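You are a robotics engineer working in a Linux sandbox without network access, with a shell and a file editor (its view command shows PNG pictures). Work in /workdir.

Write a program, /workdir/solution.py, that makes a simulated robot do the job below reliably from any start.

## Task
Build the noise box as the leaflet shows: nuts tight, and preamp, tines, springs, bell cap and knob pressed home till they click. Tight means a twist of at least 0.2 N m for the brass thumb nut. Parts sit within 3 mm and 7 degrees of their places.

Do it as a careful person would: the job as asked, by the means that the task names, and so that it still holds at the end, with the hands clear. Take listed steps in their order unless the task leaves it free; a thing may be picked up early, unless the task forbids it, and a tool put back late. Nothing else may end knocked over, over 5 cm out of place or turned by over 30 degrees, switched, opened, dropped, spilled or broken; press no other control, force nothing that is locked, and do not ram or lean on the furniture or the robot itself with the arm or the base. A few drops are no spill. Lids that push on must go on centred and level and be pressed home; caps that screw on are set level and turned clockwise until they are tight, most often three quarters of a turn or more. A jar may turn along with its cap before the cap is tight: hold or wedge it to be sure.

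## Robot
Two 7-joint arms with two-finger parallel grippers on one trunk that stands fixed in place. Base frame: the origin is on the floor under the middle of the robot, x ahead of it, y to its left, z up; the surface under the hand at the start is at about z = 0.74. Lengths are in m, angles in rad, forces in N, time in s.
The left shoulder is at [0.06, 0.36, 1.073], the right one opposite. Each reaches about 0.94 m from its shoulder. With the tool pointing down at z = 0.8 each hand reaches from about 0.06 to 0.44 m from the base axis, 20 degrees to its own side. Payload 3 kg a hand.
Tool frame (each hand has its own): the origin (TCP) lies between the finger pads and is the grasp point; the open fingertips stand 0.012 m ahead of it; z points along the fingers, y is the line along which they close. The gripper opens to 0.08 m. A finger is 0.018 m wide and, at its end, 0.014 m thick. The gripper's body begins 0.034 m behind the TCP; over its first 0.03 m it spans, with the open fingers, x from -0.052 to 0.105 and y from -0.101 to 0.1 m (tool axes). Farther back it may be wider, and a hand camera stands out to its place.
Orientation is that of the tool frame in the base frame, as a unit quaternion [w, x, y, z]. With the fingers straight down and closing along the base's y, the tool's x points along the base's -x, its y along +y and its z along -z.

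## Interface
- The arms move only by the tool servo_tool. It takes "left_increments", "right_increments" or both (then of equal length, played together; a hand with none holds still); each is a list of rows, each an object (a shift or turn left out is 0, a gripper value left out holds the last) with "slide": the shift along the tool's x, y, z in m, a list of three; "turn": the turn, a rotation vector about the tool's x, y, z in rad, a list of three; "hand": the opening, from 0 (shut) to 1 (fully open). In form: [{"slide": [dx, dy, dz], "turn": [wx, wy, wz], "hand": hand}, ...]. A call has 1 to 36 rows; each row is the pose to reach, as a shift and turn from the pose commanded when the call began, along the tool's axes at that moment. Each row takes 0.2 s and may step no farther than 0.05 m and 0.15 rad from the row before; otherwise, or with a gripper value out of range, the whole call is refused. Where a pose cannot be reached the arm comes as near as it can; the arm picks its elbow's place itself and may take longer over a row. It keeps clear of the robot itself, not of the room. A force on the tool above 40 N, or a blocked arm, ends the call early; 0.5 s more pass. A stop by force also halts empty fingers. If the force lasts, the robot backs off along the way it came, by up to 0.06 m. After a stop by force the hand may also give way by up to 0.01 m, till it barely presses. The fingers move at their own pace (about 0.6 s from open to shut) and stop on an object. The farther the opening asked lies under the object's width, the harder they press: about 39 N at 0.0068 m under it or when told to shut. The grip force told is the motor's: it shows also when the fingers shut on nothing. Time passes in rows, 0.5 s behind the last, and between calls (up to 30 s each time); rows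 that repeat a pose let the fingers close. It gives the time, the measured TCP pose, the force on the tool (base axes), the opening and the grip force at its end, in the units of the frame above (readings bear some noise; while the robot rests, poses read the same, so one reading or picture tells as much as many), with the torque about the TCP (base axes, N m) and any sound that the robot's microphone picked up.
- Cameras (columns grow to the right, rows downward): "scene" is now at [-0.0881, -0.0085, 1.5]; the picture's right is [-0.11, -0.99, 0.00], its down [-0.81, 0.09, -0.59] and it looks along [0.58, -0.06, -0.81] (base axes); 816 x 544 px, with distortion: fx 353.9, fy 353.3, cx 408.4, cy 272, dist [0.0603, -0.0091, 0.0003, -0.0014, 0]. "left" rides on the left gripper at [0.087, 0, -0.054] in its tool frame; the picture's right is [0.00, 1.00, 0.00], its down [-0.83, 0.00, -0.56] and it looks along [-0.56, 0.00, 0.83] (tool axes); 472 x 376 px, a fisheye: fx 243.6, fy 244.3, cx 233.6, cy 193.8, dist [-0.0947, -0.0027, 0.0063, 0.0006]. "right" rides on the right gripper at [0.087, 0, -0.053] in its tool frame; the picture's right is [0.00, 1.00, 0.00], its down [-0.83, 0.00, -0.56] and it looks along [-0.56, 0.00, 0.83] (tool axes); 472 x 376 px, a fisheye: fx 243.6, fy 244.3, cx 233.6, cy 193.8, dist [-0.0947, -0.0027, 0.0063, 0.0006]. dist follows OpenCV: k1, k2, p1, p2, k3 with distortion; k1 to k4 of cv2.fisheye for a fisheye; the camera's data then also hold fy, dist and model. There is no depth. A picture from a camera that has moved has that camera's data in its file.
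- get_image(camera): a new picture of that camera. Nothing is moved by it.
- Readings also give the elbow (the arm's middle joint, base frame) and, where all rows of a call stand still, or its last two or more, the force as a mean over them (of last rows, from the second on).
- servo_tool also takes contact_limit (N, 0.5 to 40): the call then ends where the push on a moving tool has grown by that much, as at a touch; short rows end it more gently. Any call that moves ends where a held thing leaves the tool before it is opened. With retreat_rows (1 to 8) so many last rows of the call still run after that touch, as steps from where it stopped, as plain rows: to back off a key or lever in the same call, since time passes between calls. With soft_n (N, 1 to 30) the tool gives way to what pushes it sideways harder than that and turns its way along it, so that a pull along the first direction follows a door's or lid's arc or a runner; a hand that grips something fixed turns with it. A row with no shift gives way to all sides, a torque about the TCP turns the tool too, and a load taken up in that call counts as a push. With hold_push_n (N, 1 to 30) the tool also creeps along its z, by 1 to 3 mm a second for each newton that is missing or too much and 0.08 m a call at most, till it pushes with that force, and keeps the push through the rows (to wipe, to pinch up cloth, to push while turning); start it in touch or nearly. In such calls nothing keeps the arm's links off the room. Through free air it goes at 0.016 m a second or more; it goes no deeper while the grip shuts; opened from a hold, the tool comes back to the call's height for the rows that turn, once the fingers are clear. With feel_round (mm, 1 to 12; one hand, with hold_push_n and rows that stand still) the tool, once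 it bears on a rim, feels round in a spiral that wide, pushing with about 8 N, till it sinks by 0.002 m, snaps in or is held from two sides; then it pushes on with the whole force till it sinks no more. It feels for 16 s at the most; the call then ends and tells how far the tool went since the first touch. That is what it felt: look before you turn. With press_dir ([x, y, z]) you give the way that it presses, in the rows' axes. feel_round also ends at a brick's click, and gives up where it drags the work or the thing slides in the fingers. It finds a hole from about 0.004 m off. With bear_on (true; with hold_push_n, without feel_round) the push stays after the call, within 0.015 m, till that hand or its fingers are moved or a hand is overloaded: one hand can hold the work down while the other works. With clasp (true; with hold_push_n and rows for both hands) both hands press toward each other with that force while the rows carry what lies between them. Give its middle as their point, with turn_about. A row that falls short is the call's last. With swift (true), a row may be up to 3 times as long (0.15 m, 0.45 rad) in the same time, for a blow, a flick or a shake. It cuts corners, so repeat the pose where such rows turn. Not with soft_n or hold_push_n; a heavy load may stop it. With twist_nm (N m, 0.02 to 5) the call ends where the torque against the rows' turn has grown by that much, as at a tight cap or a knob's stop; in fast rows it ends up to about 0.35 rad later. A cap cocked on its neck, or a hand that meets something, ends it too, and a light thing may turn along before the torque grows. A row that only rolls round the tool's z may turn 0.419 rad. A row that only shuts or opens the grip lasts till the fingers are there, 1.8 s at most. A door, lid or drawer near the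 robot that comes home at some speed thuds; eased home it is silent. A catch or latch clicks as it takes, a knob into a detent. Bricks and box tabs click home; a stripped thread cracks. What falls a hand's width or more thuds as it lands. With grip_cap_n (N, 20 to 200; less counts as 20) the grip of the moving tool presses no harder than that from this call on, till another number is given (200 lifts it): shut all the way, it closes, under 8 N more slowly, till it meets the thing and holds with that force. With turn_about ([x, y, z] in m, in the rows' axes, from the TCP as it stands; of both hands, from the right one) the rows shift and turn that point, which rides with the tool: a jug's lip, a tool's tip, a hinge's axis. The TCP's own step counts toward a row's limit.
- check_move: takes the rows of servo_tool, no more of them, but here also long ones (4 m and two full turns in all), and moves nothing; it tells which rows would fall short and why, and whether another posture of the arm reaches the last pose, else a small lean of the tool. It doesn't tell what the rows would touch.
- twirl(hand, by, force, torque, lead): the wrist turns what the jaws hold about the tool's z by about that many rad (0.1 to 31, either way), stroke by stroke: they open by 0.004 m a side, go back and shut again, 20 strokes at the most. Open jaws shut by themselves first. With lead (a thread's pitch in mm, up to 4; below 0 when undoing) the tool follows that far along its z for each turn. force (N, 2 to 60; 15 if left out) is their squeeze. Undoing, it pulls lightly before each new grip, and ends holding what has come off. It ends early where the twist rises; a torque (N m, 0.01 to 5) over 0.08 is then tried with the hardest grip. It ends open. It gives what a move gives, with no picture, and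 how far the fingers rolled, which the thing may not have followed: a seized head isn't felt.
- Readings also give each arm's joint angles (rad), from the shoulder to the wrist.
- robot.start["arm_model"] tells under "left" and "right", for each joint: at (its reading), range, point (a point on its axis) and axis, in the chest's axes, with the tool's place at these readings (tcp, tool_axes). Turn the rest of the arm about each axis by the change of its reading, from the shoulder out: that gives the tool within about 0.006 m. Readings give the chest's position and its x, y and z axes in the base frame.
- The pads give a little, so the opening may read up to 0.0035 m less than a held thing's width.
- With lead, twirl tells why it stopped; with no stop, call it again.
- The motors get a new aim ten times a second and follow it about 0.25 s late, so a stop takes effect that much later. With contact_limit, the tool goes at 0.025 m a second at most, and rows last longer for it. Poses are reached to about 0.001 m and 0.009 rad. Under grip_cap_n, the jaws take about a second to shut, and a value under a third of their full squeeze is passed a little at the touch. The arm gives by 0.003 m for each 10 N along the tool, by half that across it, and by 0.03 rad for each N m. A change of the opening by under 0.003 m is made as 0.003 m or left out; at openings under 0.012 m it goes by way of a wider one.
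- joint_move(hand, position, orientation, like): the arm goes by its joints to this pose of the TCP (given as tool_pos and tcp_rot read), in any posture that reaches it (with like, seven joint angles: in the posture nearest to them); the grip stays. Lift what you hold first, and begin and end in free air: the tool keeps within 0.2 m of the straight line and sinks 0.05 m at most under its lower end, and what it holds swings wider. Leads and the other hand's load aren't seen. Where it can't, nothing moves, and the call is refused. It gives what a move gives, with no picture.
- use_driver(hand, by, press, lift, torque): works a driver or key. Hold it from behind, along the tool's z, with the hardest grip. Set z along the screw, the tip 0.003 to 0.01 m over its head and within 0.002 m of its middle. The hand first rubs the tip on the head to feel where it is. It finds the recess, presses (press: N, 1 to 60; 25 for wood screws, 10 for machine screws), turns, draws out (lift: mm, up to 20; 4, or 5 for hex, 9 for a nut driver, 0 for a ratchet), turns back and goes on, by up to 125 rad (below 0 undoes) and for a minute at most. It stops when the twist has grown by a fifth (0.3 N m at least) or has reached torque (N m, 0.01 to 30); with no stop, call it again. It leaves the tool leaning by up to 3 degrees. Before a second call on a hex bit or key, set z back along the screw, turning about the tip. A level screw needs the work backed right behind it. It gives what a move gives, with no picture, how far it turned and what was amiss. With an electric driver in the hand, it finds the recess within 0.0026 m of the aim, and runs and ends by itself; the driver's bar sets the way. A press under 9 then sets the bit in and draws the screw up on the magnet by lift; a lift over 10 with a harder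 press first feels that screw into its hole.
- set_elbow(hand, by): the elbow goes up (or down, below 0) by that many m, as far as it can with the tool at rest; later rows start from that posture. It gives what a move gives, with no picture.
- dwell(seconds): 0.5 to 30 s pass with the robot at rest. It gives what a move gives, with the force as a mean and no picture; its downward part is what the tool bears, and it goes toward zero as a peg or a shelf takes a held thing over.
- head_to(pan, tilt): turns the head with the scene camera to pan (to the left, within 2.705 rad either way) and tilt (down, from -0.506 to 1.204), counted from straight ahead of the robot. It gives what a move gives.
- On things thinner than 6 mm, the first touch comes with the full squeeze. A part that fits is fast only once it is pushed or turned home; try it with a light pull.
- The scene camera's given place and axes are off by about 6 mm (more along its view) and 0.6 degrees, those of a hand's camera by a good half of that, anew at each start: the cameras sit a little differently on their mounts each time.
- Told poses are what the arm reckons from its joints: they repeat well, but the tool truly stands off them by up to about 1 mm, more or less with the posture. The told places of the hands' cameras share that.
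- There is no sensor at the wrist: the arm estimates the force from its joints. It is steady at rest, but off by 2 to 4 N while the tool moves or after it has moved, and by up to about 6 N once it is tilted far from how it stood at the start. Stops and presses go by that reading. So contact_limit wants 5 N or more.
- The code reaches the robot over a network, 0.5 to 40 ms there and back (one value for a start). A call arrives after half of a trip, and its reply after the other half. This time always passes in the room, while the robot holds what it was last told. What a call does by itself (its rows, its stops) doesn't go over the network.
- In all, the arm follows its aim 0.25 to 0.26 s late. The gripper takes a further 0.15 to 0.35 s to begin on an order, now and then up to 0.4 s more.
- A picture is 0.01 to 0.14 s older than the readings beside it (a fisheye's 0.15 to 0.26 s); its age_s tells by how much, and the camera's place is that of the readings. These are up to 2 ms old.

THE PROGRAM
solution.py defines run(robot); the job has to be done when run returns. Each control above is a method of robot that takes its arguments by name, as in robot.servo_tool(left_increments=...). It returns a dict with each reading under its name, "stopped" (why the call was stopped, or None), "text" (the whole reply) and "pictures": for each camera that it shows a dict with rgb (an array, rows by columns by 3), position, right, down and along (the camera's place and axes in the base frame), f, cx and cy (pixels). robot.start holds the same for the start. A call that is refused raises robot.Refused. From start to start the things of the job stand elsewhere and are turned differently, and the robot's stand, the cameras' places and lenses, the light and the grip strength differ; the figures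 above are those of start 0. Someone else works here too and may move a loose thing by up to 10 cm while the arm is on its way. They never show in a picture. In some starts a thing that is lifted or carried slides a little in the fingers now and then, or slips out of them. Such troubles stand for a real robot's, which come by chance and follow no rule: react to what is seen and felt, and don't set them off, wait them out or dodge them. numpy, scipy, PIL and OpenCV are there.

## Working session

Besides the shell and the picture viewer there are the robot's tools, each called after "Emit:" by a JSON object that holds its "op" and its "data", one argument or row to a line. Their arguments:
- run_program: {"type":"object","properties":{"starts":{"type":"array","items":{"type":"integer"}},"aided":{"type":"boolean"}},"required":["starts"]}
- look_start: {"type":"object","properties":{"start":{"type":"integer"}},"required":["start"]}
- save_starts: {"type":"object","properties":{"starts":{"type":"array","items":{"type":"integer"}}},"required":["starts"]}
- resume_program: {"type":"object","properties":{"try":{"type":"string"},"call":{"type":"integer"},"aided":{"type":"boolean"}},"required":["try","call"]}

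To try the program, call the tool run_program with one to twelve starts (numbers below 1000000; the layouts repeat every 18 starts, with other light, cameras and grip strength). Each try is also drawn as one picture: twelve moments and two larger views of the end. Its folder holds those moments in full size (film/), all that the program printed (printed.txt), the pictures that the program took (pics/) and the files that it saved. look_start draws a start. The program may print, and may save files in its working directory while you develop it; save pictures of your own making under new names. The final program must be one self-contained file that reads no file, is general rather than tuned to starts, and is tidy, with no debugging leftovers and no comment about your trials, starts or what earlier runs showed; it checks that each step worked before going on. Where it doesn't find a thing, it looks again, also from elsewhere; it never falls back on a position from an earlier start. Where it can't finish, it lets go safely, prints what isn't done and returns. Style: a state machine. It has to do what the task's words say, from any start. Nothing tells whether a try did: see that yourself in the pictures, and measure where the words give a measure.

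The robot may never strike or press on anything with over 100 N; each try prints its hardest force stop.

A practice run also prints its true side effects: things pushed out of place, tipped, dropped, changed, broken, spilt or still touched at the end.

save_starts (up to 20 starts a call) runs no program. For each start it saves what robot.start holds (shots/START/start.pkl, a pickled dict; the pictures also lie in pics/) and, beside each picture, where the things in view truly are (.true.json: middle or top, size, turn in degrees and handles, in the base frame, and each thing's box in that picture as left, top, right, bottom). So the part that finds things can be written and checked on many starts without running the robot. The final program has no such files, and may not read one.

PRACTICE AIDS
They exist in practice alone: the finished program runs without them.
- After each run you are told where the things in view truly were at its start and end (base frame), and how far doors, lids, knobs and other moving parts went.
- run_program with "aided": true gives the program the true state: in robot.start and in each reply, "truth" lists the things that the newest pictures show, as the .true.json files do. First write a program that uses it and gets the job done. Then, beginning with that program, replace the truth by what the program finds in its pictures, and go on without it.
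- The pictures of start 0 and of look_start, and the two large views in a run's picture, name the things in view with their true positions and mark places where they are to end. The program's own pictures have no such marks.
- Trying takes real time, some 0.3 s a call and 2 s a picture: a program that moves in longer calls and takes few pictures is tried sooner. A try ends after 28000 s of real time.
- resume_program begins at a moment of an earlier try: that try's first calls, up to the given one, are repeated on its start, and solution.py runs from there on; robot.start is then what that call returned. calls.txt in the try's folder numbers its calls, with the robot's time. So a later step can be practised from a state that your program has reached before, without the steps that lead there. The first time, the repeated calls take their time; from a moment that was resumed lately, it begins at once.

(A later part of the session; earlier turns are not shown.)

View /workdir/tmp/a.png

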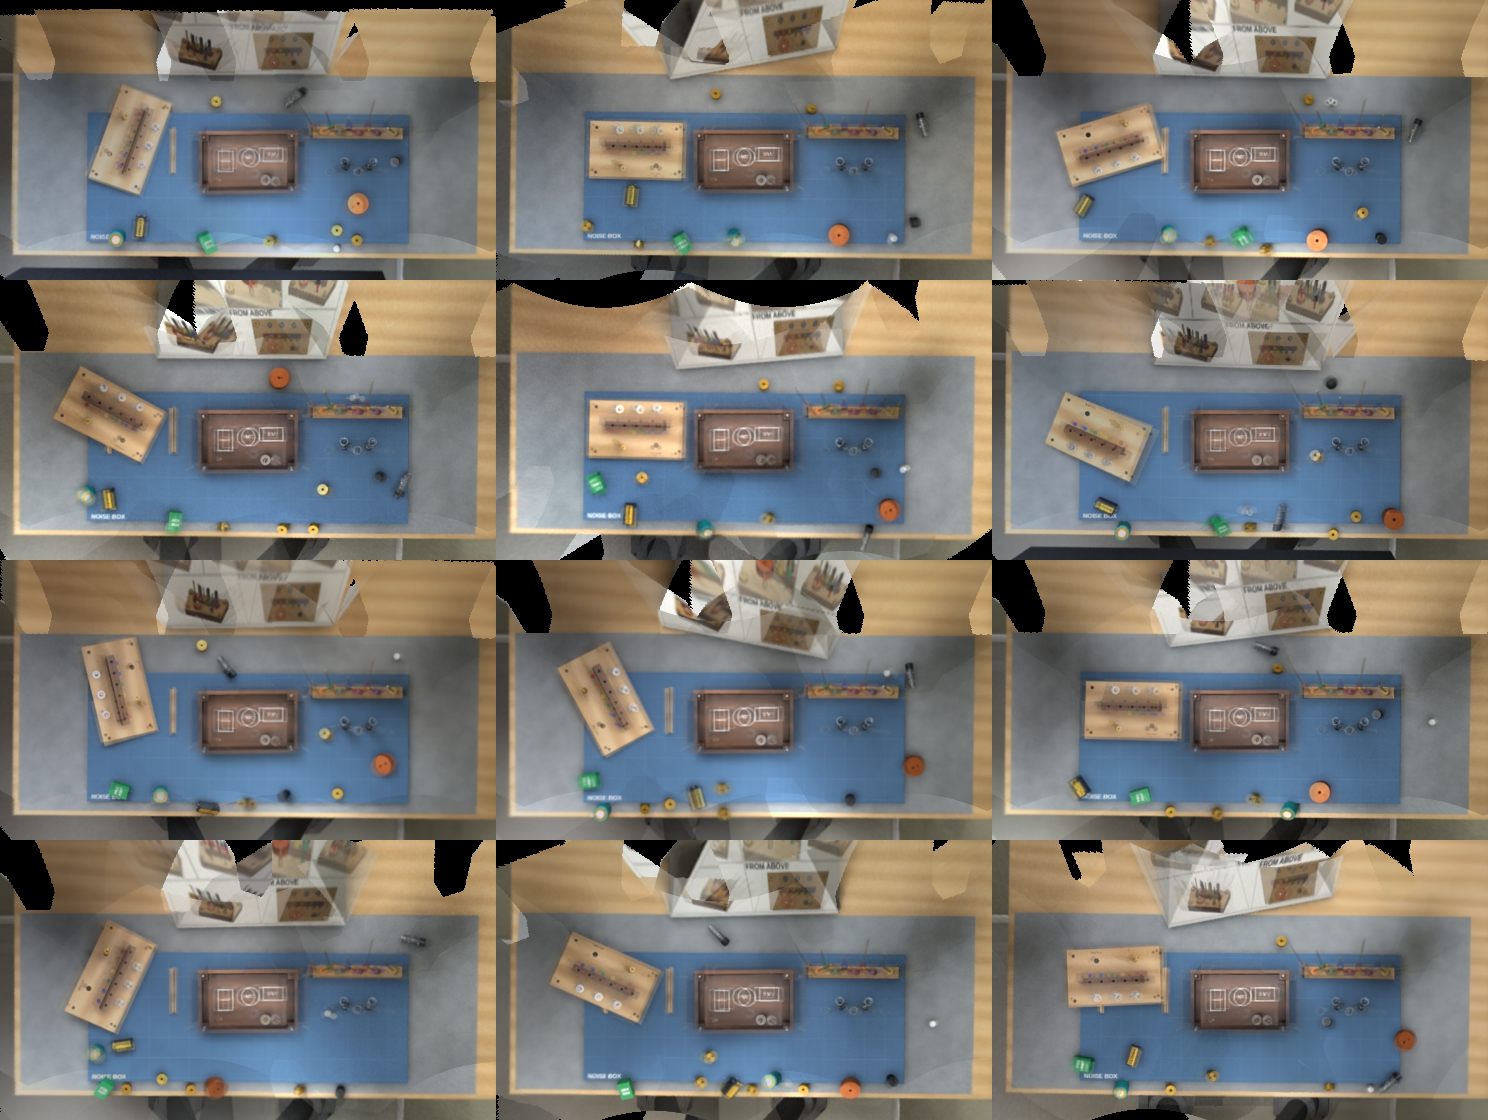

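```bash
cd /workdir && ls runs | tr '\n' ' '; echo; grep -v "fwd\|inch" runs/012*/printed.txt | cut -c1-230 | head -90
```

```text
002_start1 003_start0 004_start0 005_start0 006_start0 007_start0 008_start0 009_start0 010_start0 011_start0 011_start1 011_start2 011_start3 011_start4 011_start5 011_start6 011_start7 012_start0 013_start108 013_start109 013_start110 013_start111 013_start112 013_start113 013_start114 013_start115 013_start116 014_start117 014_start118 014_start119 014_start120 014_start121 014_start122 014_start123 014_start124 014_start125 014_start131 
jm right dt 2.0 dq 0.6 err [-0.4  0.2 -0.5] [0. 2. 0.] qerr 0.01 c 0.01 
jm right dt 1.8 dq 0.8 err [ 0.3 -0.2  0.1] [-2.  4. -2.] qerr 0.05 c 0.33 
jm right dt 2.0 dq 0.9 err [0.3 0.5 0.2] [-1.  3. -3.] qerr 0.02 c 0.08 
jm right dt 3.1 dq 1.5 err [-0.5 -0.3  0.1] [-2.  2.  1.] qerr 0.02 c 0.41 
jm right dt 3.3 dq 1.9 err [-0.1  0.4  0.1] [2. 4. 4.] qerr 0.02 c 0.96 
no ik [ 0.33073084 -0.413       0.83286223]
jm right dt 2.2 dq 2.2 err [ 16.4  86.4 -39.8] [396. 504. 252.] qerr 1.94 c 1000.84 stopped (right hand): the force on the tool passed its limit at 40 N (the readings are from after the stop); the commanded pose is now the measure
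jm right dt 5.0 dq 2.6 err [0.1 0.4 0.6] [-2. -6.  0.] qerr 0.01 c 0.01 
short 0.0078 t 96.6 p [ 0.4761 -0.5067  0.772 ] f [-0.4 -1.4 17.5] tq [1.4, 0.21, 0.23] w 0.0451 g 0.0 |  
short 0.0116 t 103.0 p [ 0.4715 -0.5117  0.7847] f [ -1.7 -15.8  -6. ] tq [0.54, 0.15, -1.02] w 0.0449 g 0.2 |  
short 0.0148 t 103.9 p [ 0.4787 -0.5104  0.7778] f [  0.6 -21.   22.4] tq [1.26, -1.49, -1.56] w 0.0449 g 0.0 |  
shut t 105.7 p [ 0.4797 -0.509   0.7778] f [  2.8 -18.   21.5] tq [1.35, -1.47, -1.4] w 0.0223 g 38.6 |  
short 0.0091 t 106.7 p [ 0.4712 -0.5067  0.7859] f [  1.1 -23.8   2.3] tq [1.0, -0.61, -1.67] w 0.0223 g 38.9 |  
short 0.0152 t 108.4 p [ 0.4736 -0.492   1.0169] f [ 0.8 -0.2 -2.2] tq [0.21, 0.11, 0.01] w 0.0223 g 39.2 |  
jm right dt 4.0 dq 2.4 err [0.1 0.5 0. ] [ 0. -2.  8.] qerr 0.01 c 0.04 
over t 114.7 p [ 0.4409 -0.1862  0.8332] f [-2.3 -3.1  8.6] tq [0.28, -0.13, 0.04] w 0.0223 g 39.3 |  
  want [ 0.4409 -0.1859  0.8095]
touch t 115.9 p [ 0.4412 -0.1862  0.8321] f [ 0.2 -0.9 -0.3] tq [0.2, 0.05, 0.02] w 0.0223 g 38.8 | row 4 (right hand): the force on the tool changed by as much as was asked 
feel t 124.3 p [ 0.4367 -0.1844  0.825 ] f [ 1.8 -2.4 -0.2] tq [0.23, -0.14, 0.03] w 0.0223 g 39.4 | row 4 (right hand): it sank and bears again, or is held from two sides {'the right tool went since the first touch': [-0.0044, 0.
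  truth [('soundboar', [0.48, -0.136, 0.81], -89.0, 0)]
push t 125.7 p [ 0.437  -0.1841  0.8229] f [-8.8 -7.6 29.5] tq [0.23, -0.04, 0.02] w 0.0223 g 39.5 |  {'heard': 'snap'}
short 0.0111 t 128.4 p [ 0.4378 -0.185   0.8419] f [-0.8 -0.2 -0.5] tq [0.18, -0.04, -0.05] w 0.0403 g 0.1 |  
  truth [('soundboar', [0.48, -0.136, 0.81], -89.0, 0)]
jm right dt 1.7 dq 0.6 err [-0.1 -0.6 -0.5] [-2. -2.  0.] qerr 0.01 c 0.17 
shut t 136.9 p [ 0.3762 -0.4126  0.7639] f [-0.3  0.7  2.2] tq [0.09, 0.03, -0.04] w 0.0456 g 38.5 |  
jm right dt 2.2 dq 0.8 err [0.1 0.7 0.2] [-4.  0.  0.] qerr 0.00 c 0.06 
over t 143.9 p [ 0.4411 -0.0956  0.8547] f [-0.4 -1.7 -1.4] tq [0.16, -0.14, 0.09] w 0.0456 g 38.3 |  
  want [ 0.4414 -0.0959  0.827 ]
touch t 147.4 p [ 0.4419 -0.0965  0.8317] f [ 0.8 -1.4 -0.3] tq [0.12, 0.02, -0.05] w 0.0454 g 38.8 | row 15 (right hand): the force on the tool changed by as much as was asked 
feel t 162.4 p [ 0.4325 -0.0949  0.8273] f [ 1.4 -4.9  7.6] tq [0.28, -0.31, -0.08] w 0.0445 g 34.6 |  {'the right tool went since the first touch': [-0.0098, 0.0014, -0.0043]}
  truth [('soundboar', [0.478, -0.136, 0.81], -89.0, 0), ('copper be', [0.45, -0.094, 0.817], 29.0, 40)]
short 0.0051 t 165.1 p [ 0.4301 -0.0942  0.853 ] f [ 0.5  0.1 -2.3] tq [0.14, -0.1, 0.02] w 0.0626 g 0.1 |  
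  truth [('soundboar', [0.479, -0.136, 0.81], -89.0, 0), ('copper be', [0.45, -0.094, 0.817], 29.0, 40)]
jm right dt 3.0 dq 1.5 err [24.2 28.3 -3.8] [-12.  18.  64.] qerr 0.08 c 0.00 stopped (right hand): the force on the tool passed its limit at 50 N (the readings are from after the stop); the commanded pose is now the measured one
refused [ 0.26099347 -0.3528      0.8341    ] it found no way there; nothing moved
jm left dt 101.1 dq 1.3 err [-0.6 -0.2 -0.3] [ 4.  4. -3.] qerr 0.05 c 0.01 
refused [ 0.24008546 -0.3466916   0.83073471] it found no way there; nothing moved
short 0.0399 t 174.6 p [ 0.2605 -0.3147  0.9401] f [-0.5  0.9  0.5] tq [0.11, -0.25, -0.12] w 0.0298 g 0.0 |  {'left hand out of reach, approached as far as the arm can': 'row 4 (row 4: the arm would meet the other arm; short by 0
refused [np.float64(0.259), np.float64(-0.361), 0.98] it found no way there; nothing moved
short 0.1597 t 175.8 p [ 0.2607 -0.3156  0.9386] f [ 2.4 -0.7 -1. ] tq [0.22, 0.19, -0.13] w 0.0348 g 0.0 |  {'left hand out of reach, approached as far as the arm can': 'row 1 (row 1: the arm would meet the other arm; short by 0.
short 0.0367 t 180.0 p [ 0.2584 -0.3511  0.7908] f [-1.1 -0.9  1. ] tq [0.24, -0.23, 0.03] w 0.0348 g 0.0 |  {'left hand out of reach, approached as far as the arm can': "row 11 (row 11: the arm would meet the robot's body; short 
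shut t 181.3 p [ 0.2585 -0.3509  0.791 ] f [-0.8 -0.8  0.9] tq [0.24, -0.21, 0.04] w 0.0 g 30.2 |  
short 0.0115 t 182.1 p [ 0.2585 -0.3509  0.791 ] f [-0.8 -0.9  0.9] tq [0.24, -0.21, 0.04] w 0.0 g 30.1 |  {'left hand out of reach, approached as far as the arm can': "row 1 (row 1: the arm would meet the robot's body; short by 0
short 0.0109 t 183.9 p [ 0.2588 -0.3512  0.7903] f [ 0.  -1.8  1.3] tq [0.29, -0.09, 0.03] w 0.035 g 0.1 |  {'left hand out of reach, approached as far as the arm can': "row 1 (row 1: the arm would meet the robot's body; short by 
short 0.0362 t 184.7 p [ 0.2588 -0.3512  0.7903] f [ 0.1 -1.8  1.6] tq [0.28, -0.07, 0.04] w 0.035 g 0.1 |  {'left hand out of reach, approached as far as the arm can': "row 1 (row 1: the arm would meet the robot's body; short by 
shut t 185.8 p [ 0.2589 -0.351   0.7904] f [ 0.4 -1.2  1.5] tq [0.22, -0.04, 0.02] w 0.0 g 30.5 |  
short 0.0111 t 186.5 p [ 0.2588 -0.351   0.7904] f [ 0.4 -1.2  1.4] tq [0.22, -0.05, 0.02] w 0.0 g 30.4 |  {'left hand out of reach, approached as far as the arm can': "row 1 (row 1: the arm would meet the robot's body; short by 0
short 0.0113 t 188.6 p [ 0.2588 -0.3508  0.7904] f [ 0.6 -1.3  1.5] tq [0.22, -0.05, 0.0] w 0.035 g 0.0 |  {'left hand out of reach, approached as far as the arm can': "row 1 (row 1: the arm would meet the robot's body; short by 0
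short 0.0364 t 189.3 p [ 0.2588 -0.3508  0.7904] f [ 0.4 -1.1  1.4] tq [0.22, -0.08, 0.0] w 0.035 g 0.1 |  {'left hand out of reach, approached as far as the arm can': "row 1 (row 1: the arm would meet the robot's body; short by 0
shut t 190.4 p [ 0.2588 -0.3515  0.7905] f [-0.4 -1.5  0.9] tq [0.22, -0.14, 0.0] w 0.0 g 30.6 |  
short 0.0110 t 191.2 p [ 0.2589 -0.3513  0.7906] f [-0.4 -1.6  0.9] tq [0.23, -0.14, 0.0] w 0.0 g 30.4 |  {'left hand out of reach, approached as far as the arm can': "row 1 (row 1: the arm would meet the robot's body; short by 0.
short 0.2088 t 193.2 p [ 0.2587 -0.3512  0.8112] f [-0.8 -1.8  1. ] tq [0.17, -0.34, 0.08] w 0.035 g 0.2 |  {'left hand out of reach, approached as far as the arm can': 'row 1 (row 1: the arm would meet the other arm; short by 0.0
jm left dt 2.4 dq 0.9 err [0.3 0.7 0. ] [2. 0. 4.] qerr 0.04 c 0.08 
over t 197.7 p [ 0.4403 -0.0957  0.8627] f [ 1.4 -2.2  0.1] tq [0.23, -0.09, 0.13] w 0.035 g 0.1 |  
  want [ 0.4414 -0.0959  0.8435]
touch t 200.8 p [ 0.4415 -0.0959  0.8439] f [-2.  -0.4  2.8] tq [0.07, -0.26, 0.13] w 0.035 g 0.4 | row 12 (left hand): the force on the tool changed by as much as was asked 
feel t 217.9 p [ 0.4411 -0.0906  0.8082] f [-1.5 14.  19.9] tq [0.63, -0.12, 0.17] w 0.0371 g 7.7 |  {'the left tool went since the first touch': [-0.0005, 0.0053, -0.0352]}
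  truth [('soundboar', [0.48, -0.137, 0.81], -89.0, 0)]
push t 219.2 p [ 0.4412 -0.0907  0.8081] f [-4.2 17.1 28.8] tq [0.73, -0.13, 0.19] w 0.0371 g 8.0 |  
short 0.0140 t 225.5 p [ 0.439  -0.0938  0.825 ] f [-0.1  0.6 -2.2] tq [0.33, -0.01, -0.06] w 0.0303 g 0.7 |  
  truth [('soundboar', [0.479, -0.139, 0.81], -89.0, 0)]
jm left dt 2.5 dq 1.3 err [-0.2  0.1  0. ] [ 3. -3. -4.] qerr 0.01 c 0.00 
shut t 233.8 p [ 0.2849 -0.2039  0.7649] f [ 0.4 -2.2  1.8] tq [0.26, -0.06, 0.03] w 0.0241 g 38.8 |  
jm left dt 2.7 dq 1.4 err [ 0.4 -0.2 -0.4] [-2. -4. -4.] qerr 0.01 c 0.10 
over t 241.4 p [ 0.4289 -0.2408  0.8367] f [-0.8 -1.2 -0.2] tq [0.22, -0.2, -0.1] w 0.0241 g 38.9 |  
  want [ 0.4289 -0.2411  0.809 ]
touch t 244.6 p [ 0.4292 -0.2417  0.8169] f [ 0.3 -1.4  0.1] tq [0.14, -0.18, 0.18] w 0.0241 g 38.9 | row 14 (left hand): the force on the tool changed by as much as was asked 
feel t 256.6 p [ 0.4209 -0.2393  0.8166] f [ 0.1 -2.9  9.1] tq [0.39, -0.1, 0.03] w 0.0241 g 39.4 |  {'the left tool went since the first touch': [-0.008, 0.0023, -0.0003]}
  truth [('soundboar', [0.475, -0.138, 0.81], -91.0, 0), ('brass thu', [0.42, -0.239, 0.808], -3.0, 0)]
  truth [('soundboar', [0.475, -0.138, 0.81], -91.0, 0), ('brass thu', [0.421, -0.239, 0.807], 127.0, 0)]
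  truth [('soundboar', [0.475, -0.138, 0.81], -91.0, 0), ('brass thu', [0.42, -0.239, 0.805], 162.0, 0)]
  truth [('soundboar', [0.475, -0.138, 0.81], -91.0, 0), ('brass thu', [0.421, -0.24, 0.804], -166.0, 0)]
  truth [('soundboar', [0.475, -0.138, 0.81], -91.0, 0), ('brass thu', [0.42, -0.24, 0.802], -22.0, 0)]
still t 334.4 p [ 0.4203 -0.2395  0.8104] f [-0.4  3.6  1.3] tq [0.08, -0.26, 0.0] w 0.0241 g 17.9 |  
open t 335.5 p [ 0.4199 -0.2397  0.8105] f [-0.2  0.9  0.3] tq [0.1, -0.19, 0.01] w 0.0342 g 0.1 |  
  truth [('soundboar', [0.475, -0.138, 0.81], -91.0, 0), ('brass thu', [0.42, -0.24, 0.802], -22.0, 0)]
shut t 339.5 p [ 0.4197 -0.2394  0.8101] f [ 0.2 -1.1  1.6] tq [0.11, -0.16, 0.02] w 0.0241 g 17.9 |  
open t 348.6 p [ 0.4197 -0.2393  0.8101] f [-0.4 -1.5 -0.2] tq [0.25, -0.09, 0.04] w 0.0343 g 0.0 |  
  truth [('soundboar', [0.475, -0.138, 0.81], -91.0, 0), ('brass thu', [0.42, -0.24, 0.802], -23.0, 0)]
shut t 351.1 p [ 0.4197 -0.2393  0.8101] f [ 0.5 -2.9 -0.2] tq [0.03, -0.05, 0.0] w 0.024 g 39.3 |  
open t 360.1 p [ 0.4199 -0.2394  0.8102] f [ 0.8 -0.1  0.6] tq [0.12, -0.02, 0.0] w 0.0337 g 0.1 |  
  truth [('soundboar', [0.475, -0.138, 0.81], -91.0, 0), ('brass thu', [0.42, -0.24, 0.802], -24.0, 0)]
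twirl -0.842 t 375.4 p [ 0.4203 -0.24    0.81  ] f [-0.8 -2.1 -0.5] tq [0.33, -0.14, 0.08] w 0.0372 g 0.0 | t the wrist rose to the torque asked for {'fingers rolled': 0.855, 'strokes': 2}
the twist at the wrist rose to the torque asked for
  truth [('soundboar', [0.474, -0.138, 0.81], -91.0, 0), ('brass thu', [0.42, -0.24, 0.802], -26.0, 0)]
jm left dt 2.8 dq 1.2 err [ 0.1  0.3 -0.3] [-4. -4. -4.] qerr 0.01 c 0.01 
jm right dt 1.8 dq 0.7 err [ 0.   0.5 -0.2] [-4.  0.  2.] qerr 0.08 c 0.01 
shut t 386.1 p [ 0.5474 -0.4298  0.8606] f [-0.4 -1.  -1.2] tq [0.12, -0.17, 0.14] w 0.0043 g 38.7 |  
jm right dt 2.1 dq 0.8 err [-0.4  0.4 -0.3] [-1.  1. -2.] qerr 0.10 c 0.00 
over t 392.1 p [ 0.4856 -0.0733  0.9269] f [ 0.3 -0.9 -2.6] tq [0.31, -0.15, -0.06] w 0.0043 g 38.9 |  
```

```bash
cd /workdir && for r in 008 009 010; do echo == $r; cut -c1-200 runs/$r*/printed.txt | head -42; done; head -30 runs/013_start108/calls.txt | cut -c1-160
```

```text
== 008
['stopped', 'text', 'clock', 'left_tool_pos', 'left_tcp_rot', 'left_contact_force', 'left_torque', 'left_opening', 'left_gripper_force', 'left_joint angles', 'left_elbow', 'right_tool_pos', 'right_tcp
jm right dt 3.1 dq 1.0 err [-0.3 -0.8 -0.2] [-0. -3. -2.] qerr 0.01 c 0.00 
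short 0.0063 t 78.6 p [ 0.6221 -0.0576  0.7608] f [-1.9 -0.5 11.2] tq [-0.09, 0.38, 0.1] w 0.0401 g 0.9 |  
short 0.0063 t 79.3 p [ 0.6223 -0.0575  0.7608] f [-5.5 -2.8 24.2] tq [-0.26, 0.83, 0.15] w 0.0406 g 2.7 |  
down t 79.3 p [ 0.6223 -0.0575  0.7608] f [-5.5 -2.8 24.2] tq [-0.26, 0.83, 0.15] w 0.0406 g 2.7 |  
shut t 80.3 p [ 0.6173 -0.0563  0.7603] f [-1.   0.   2.9] tq [0.1, 0.09, -0.03] w 0.0367 g 1.3 | row 1 (right hand): the force on the tool passed its limit at 50 N (the readings are from after the st
jm right dt 2.6 dq 1.4 err [-0.2  0.1 -0.3] [ 4. -4. -4.] qerr 0.02 c 0.04 
over t 88.6 p [ 0.4292 -0.2412  0.8359] f [-0.7 -1.4  0.1] tq [0.37, -0.05, 0.11] w 0.0364 g 0.1 |  
  want [ 0.4289 -0.2411  0.808 ]
touch t 92.0 p [ 0.4291 -0.2412  0.8086] f [ 0.2 -0.1 -0.7] tq [0.12, -0.09, 0.05] w 0.0364 g 0.1 |  
feel t 96.9 p [ 0.4312 -0.2382  0.8068] f [ 0.7 -1.  -1.7] tq [0.16, -0.04, -0.01] w 0.0364 g 0.1 | row 4 (right hand): the force on the tool passed its limit at 40 N (the readings are from after the 
  truth []
twirl t 159.7 p [ 0.4251 -0.2404  0.8077] f [-1.3  0.3 -1.5] tq [0.19, -0.33, 0.05] w 0.0124 g 0.0 |  {'fingers rolled': 11.694, 'strokes': 9}
er_force: 0.0
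right_joint angles: [1.279, 0.269, -0.808, 2.717, 0.705, 0.304, 2.075]
right_elbow: [0.1569, -0.244, 1.362]
chest position: [-0.0001, -0.0001, 1.0732]
chest axes: [[1.0, 0.0, 0.0], [0.0, 1.0, 0.0], [0.0, 0.0, 1.0]]
head pan, tilt: [-0.11, 0.944]
stops so far: 2, the hardest at 50 N
fingers rolled: 11.694
strokes: 9
  truth []
twirl t 227.6 p [ 0.4216 -0.2407  0.807 ] f [ 0.1 -0.9 -1.5] tq [0.05, 0.0, -0.03] w 0.0122 g 0.0 |  {'fingers rolled': 10.612, 'strokes': 8}
r_force: 0.0
right_joint angles: [0.588, 0.164, -0.229, 2.765, 0.187, 0.229, 0.522]
right_elbow: [0.1791, -0.3029, 1.372]
chest position: [-0.0001, -0.0001, 1.0732]
chest axes: [[1.0, 0.0, 0.0], [0.0, 1.0, 0.0], [0.0, 0.0, 1.0]]
head pan, tilt: [-0.11, 0.944]
stops so far: 2, the hardest at 50 N
fingers rolled: 10.612
strokes: 8
  truth []
twirl t 261.6 p [ 0.4206 -0.2408  0.8074] f [ 0.6 -0.1 -2.8] tq [0.12, -0.1, 0.02] w 0.0124 g 0.1 | o hard, or the strokes slip, at about 0.18 N m {'fingers rolled': 2.461, 'strokes': 5}
06, 0.234, 0.082]
right_elbow: [0.1769, -0.3001, 1.372]
chest position: [-0.0001, -0.0001, 1.0732]
chest axes: [[1.0, 0.0, 0.0], [0.0, 1.0, 0.0], [0.0, 0.0, 1.0]]
head pan, tilt: [-0.11, 0.944]
stops so far: 2, the hardest at 50 N
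fingers rolled: 2.461
== 009
['stopped', 'text', 'clock', 'left_tool_pos', 'left_tcp_rot', 'left_contact_force', 'left_torque', 'left_opening', 'left_gripper_force', 'left_joint angles', 'left_elbow', 'right_tool_pos', 'right_tcp
jm right dt 1.2 dq 0.4 err [ 0.  -0.4 -0.2] [4. 0. 2.] qerr 0.03 c 0.00 
jm left dt 2.8 dq 1.2 err [ 0.2 -0.3  0.3] [ 1. -4. -1.] qerr 0.02 c 0.00 
down t 81.0 p [ 0.2853 -0.2041  0.7639] f [ 0.4 -2.9  0.4] tq [0.37, -0.04, 0.11] w 0.0398 g 0.2 |  
shut t 82.2 p [ 0.2853 -0.2042  0.7641] f [ 0.2 -2.9  0.1] tq [0.39, -0.05, 0.09] w 0.0241 g 39.0 |  
jm left dt 2.4 dq 1.2 err [ 0.1 -0.2  0.7] [-2.  0. -4.] qerr 0.18 c 0.08 
over t 89.5 p [ 0.425  -0.0344  0.8364] f [ 0.2 -2.4  1. ] tq [0.33, -0.11, 0.07] w 0.0241 g 39.1 |  
  want [ 0.4253 -0.0351  0.809 ]
touch t 91.5 p [ 0.4261 -0.0355  0.8259] f [ 0.2 -0.2  2. ] tq [0.12, -0.09, 0.06] w 0.0241 g 38.9 | row 7 (left hand): the force on the tool changed by as much as was asked 
feel t 94.6 p [ 0.4256 -0.0342  0.8161] f [ 0.4  0.1 -0.8] tq [0.1, -0.03, 0.06] w 0.0241 g 38.8 | row 4 (left hand): it sank and bears again, or is held from two sides {'the left tool went since the 
  truth [('soundboar', [0.481, -0.137, 0.81], -89.0, 0), ('brass thu', [0.425, -0.034, 0.808], -2.0, 0)]
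twirl t 136.3 p [ 0.4242 -0.0343  0.8137] f [-1.2 -1.4  0.3] tq [0.23, -0.28, 0.03] w 0.0384 g 0.1 |  {'fingers rolled': 12.008, 'strokes': 5}
]
chest axes: [[1.0, 0.0, 0.0], [0.0, 1.0, 0.0], [0.0, 0.0, 1.0]]
head pan, tilt: [-0.11, 0.944]
fingers rolled: 12.008
strokes: 5
  truth [('soundboar', [0.48, -0.137, 0.81], -89.0, 0), ('brass thu', [0.424, -0.034, 0.806], 30.0, 0)]
twirl t 187.4 p [ 0.4229 -0.0343  0.813 ] f [-0.3  0.   0. ] tq [0.05, -0.15, 0.05] w 0.0384 g 0.2 |  {'fingers rolled': 12.008, 'strokes': 6}
]
chest axes: [[1.0, 0.0, 0.0], [0.0, 1.0, 0.0], [0.0, 0.0, 1.0]]
head pan, tilt: [-0.11, 0.944]
fingers rolled: 12.008
strokes: 6
  truth [('soundboar', [0.479, -0.137, 0.81], -89.0, 0), ('brass thu', [0.423, -0.035, 0.804], 62.0, 0)]
== 010
first t 110.3 p [ 0.4245 -0.0306  0.8241] f [ 0.2 -1.5  1.9] tq [0.18, -0.09, -0.04] w 0.0 g 29.8 | row 3 (left hand): the force on the tool passed its limit at 40 N (the readings are from after the s
back t 114.4 p [ 0.4246 -0.0309  0.8251] f [ 0.8 -1.9  0.7] tq [0.32, -0.02, 0.08] w 0.034 g 0.1 |  {'left hand out of reach, approached as far as the arm can': 'row 7 (row 7: joint 7 at its end (1 is
  set t 115.1 p [ 0.4236 -0.0305  0.8239] f [-0.7 -0.3  0. ] tq [0.23, -0.31, 0.09] w 0.034 g 0.1 |  
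fwd t 119.5 p [ 0.4241 -0.0305  0.8242] f [ 0.7 -0.7  4.1] tq [0.08, -0.04, 0.05] w 0.0 g 17.8 |  
  total 6.0 [ 2.136  1.4   -1.408  2.157  1.517  1.342 -2.012]
back t 122.6 p [ 0.4239 -0.0302  0.8234] f [-0.1 -1.2 -0.7] tq [0.22, -0.26, 0.06] w 0.034 g 0.1 |  
  set t 123.3 p [ 0.4238 -0.0316  0.8232] f [ 0.  -0.9  0.1] tq [0.15, -0.07, 0.04] w 0.034 g 0.2 |  
fwd t 126.1 p [ 0.4232 -0.0316  0.8244] f [ 1.9 -1.9 -1.1] tq [0.34, 0.04, -0.03] w 0.0 g 0.1 | row 3 (left hand): the held thing left the tool 
  total 6.3 [ 2.142  1.436 -1.424  2.152  1.532  1.377  1.682]
  truth [('soundboar', [0.48, -0.137, 0.81], -89.0, 0)]
back t 127.4 p [ 0.4231 -0.0326  0.8244] f [-0.4 -0.2  2.1] tq [0.13, -0.16, -0.01] w 0.034 g 0.1 |  {'left hand out of reach, approached as far as the arm can': 'row 3 (row 3: joint 7 at its end (1 i
  set t 128.2 p [ 0.4236 -0.0307  0.8237] f [0.1 0.  0.2] tq [0.17, -0.16, 0.03] w 0.034 g 0.1 |  
fwd t 132.5 p [ 0.4237 -0.0308  0.8244] f [-0.3 -0.2  0.1] tq [0.07, -0.14, -0.01] w 0.0 g 18.8 |  
  total 10.3 [ 2.119  1.304 -1.367  2.159  1.454  1.255 -2.002]
back t 135.8 p [ 0.4235 -0.0309  0.8235] f [ 0.8 -0.6 -0.1] tq [0.21, 0.1, 0.07] w 0.034 g 0.0 |  
  set t 136.6 p [ 0.4236 -0.0311  0.8225] f [ 0.4 -0.9  0. ] tq [0.22, 0.05, 0.06] w 0.034 g 0.0 |  
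fwd t 141.1 p [ 0.4242 -0.0314  0.8226] f [ 2.2 -4.3 -0.5] tq [0.17, -0.06, 0.09] w 0.0053 g 19.8 |  
  total 14.3 [ 2.114  1.297 -1.36   2.154  1.445  1.244 -2.   ]
  truth [('soundboar', [0.479, -0.136, 0.81], -89.0, 0)]
back t 144.2 p [ 0.4239 -0.0309  0.8229] f [-0.6 -0.2 -1.1] tq [0.13, -0.18, 0.06] w 0.0342 g 0.1 |  
  set t 145.0 p [ 0.424  -0.0313  0.821 ] f [ 0.4 -0.3 -0.4] tq [0.13, -0.12, 0.1] w 0.0342 g 0.2 |  
fwd t 149.3 p [ 0.423  -0.0312  0.8208] f [-5.   0.1 -0.6] tq [0.09, -0.2, -0.01] w 0.0053 g 20.4 |  
  total 18.4 [ 2.117  1.311 -1.363  2.155  1.463  1.262 -2.012]
back t 152.9 p [ 0.4239 -0.0309  0.8217] f [-0.3 -0.6  1.6] tq [0.09, -0.19, -0.05] w 0.0342 g 0.1 |  
  set t 153.6 p [ 0.424  -0.0315  0.8203] f [ 0.3 -1.3  0.9] tq [0.21, -0.1, 0.04] w 0.0342 g 0.0 |  
fwd t 157.8 p [ 0.423  -0.0313  0.8203] f [-2.6 -1.6  1.2] tq [0.21, -0.15, 0.1] w 0.0053 g 20.8 |  
  total 22.4 [ 2.117  1.309 -1.36   2.155  1.456  1.253 -1.998]
  truth [('soundboar', [0.479, -0.133, 0.81], -89.0, 0)]
back t 161.0 p [ 0.4236 -0.0312  0.8211] f [-1.3 -1.1  1.6] tq [0.28, -0.3, 0.17] w 0.0342 g 0.0 |  
  set t 161.7 p [ 0.4238 -0.031   0.8198] f [-0.8 -1.8  0.2] tq [0.38, -0.24, 0.18] w 0.0342 g 0.1 |  
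fwd t 166.2 p [ 0.4232 -0.0316  0.8196] f [-4.2 -0.9  2.5] tq [0.35, -0.2, 0.19] w 0.0053 g 20.3 |  
  total 26.4 [ 2.119  1.321 -1.365  2.155  1.473  1.267 -2.012]
back t 169.4 p [ 0.4237 -0.0312  0.82  ] f [-0.8 -0.2 -0.1] tq [0.1, -0.26, -0.01] w 0.0342 g 0.1 |  
  set t 170.2 p [ 0.4236 -0.0316  0.8201] f [ 0.7 -1.1 -0.5] tq [0.18, -0.08, 0.04] w 0.0342 g 0.1 |  
fwd t 174.5 p [ 0.4231 -0.0316  0.8195] f [-3.4 -2.4  2.7] tq [0.18, -0.14, -0.05] w 0.0053 g 19.9 |  
  total 30.4 [ 2.117  1.309 -1.36   2.155  1.459  1.253 -1.998]
  truth [('soundboar', [0.478, -0.133, 0.81], -89.0, 0)]
back t 178.1 p [ 0.4241 -0.0311  0.8206] f [-0.7 -1.4  1.8] tq [0.23, -0.19, -0.01] w 0.0342 g 0.0 |  
  set t 178.8 p [ 0.4241 -0.031   0.8191] f [-1.9 -1.1  1.5] tq [0.22, -0.38, 0.07] w 0.0342 g 0.0 |  
fwd t 182.9 p [ 0.4229 -0.0316  0.8182] f [-2.2 -0.2 -0.3] tq [0.23, 0.07, 0.11] w 0.0054 g 20.6 |  
  total 34.4 [ 2.117  1.323 -1.363  2.155  1.473  1.267 -2.011]
back t 186.1 p [ 0.4235 -0.0315  0.819 ] f [ 0.8 -1.6  2.5] tq [0.21, -0.09, 0.07] w 0.0343 g 0.0 |  
1 1.9 s joint_move
2 3.3 s joint_move
3 3.3 s get_image
4 5.2 s joint_move
5 5.2 s get_image
6 7.9 s joint_move
7 7.9 s get_image
8 8.9 s joint_move
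9 8.9 s get_image
10 10.6 s joint_move
11 10.7 s get_image
12 13.7 s joint_move
13 13.7 s get_image
14 15.3 s joint_move
15 15.3 s get_image
16 18.6 s joint_move
17 18.6 s get_image
18 22.0 s joint_move
19 24.4 s joint_move
20 24.5 s get_image
21 26.0 s joint_move
22 26.1 s get_image
23 27.5 s joint_move
24 27.5 s get_image
25 28.7 s joint_move
26 28.7 s get_image
27 30.4 s joint_move
28 30.4 s get_image
29 32.6 s joint_move
30 32.6 s get_image
```

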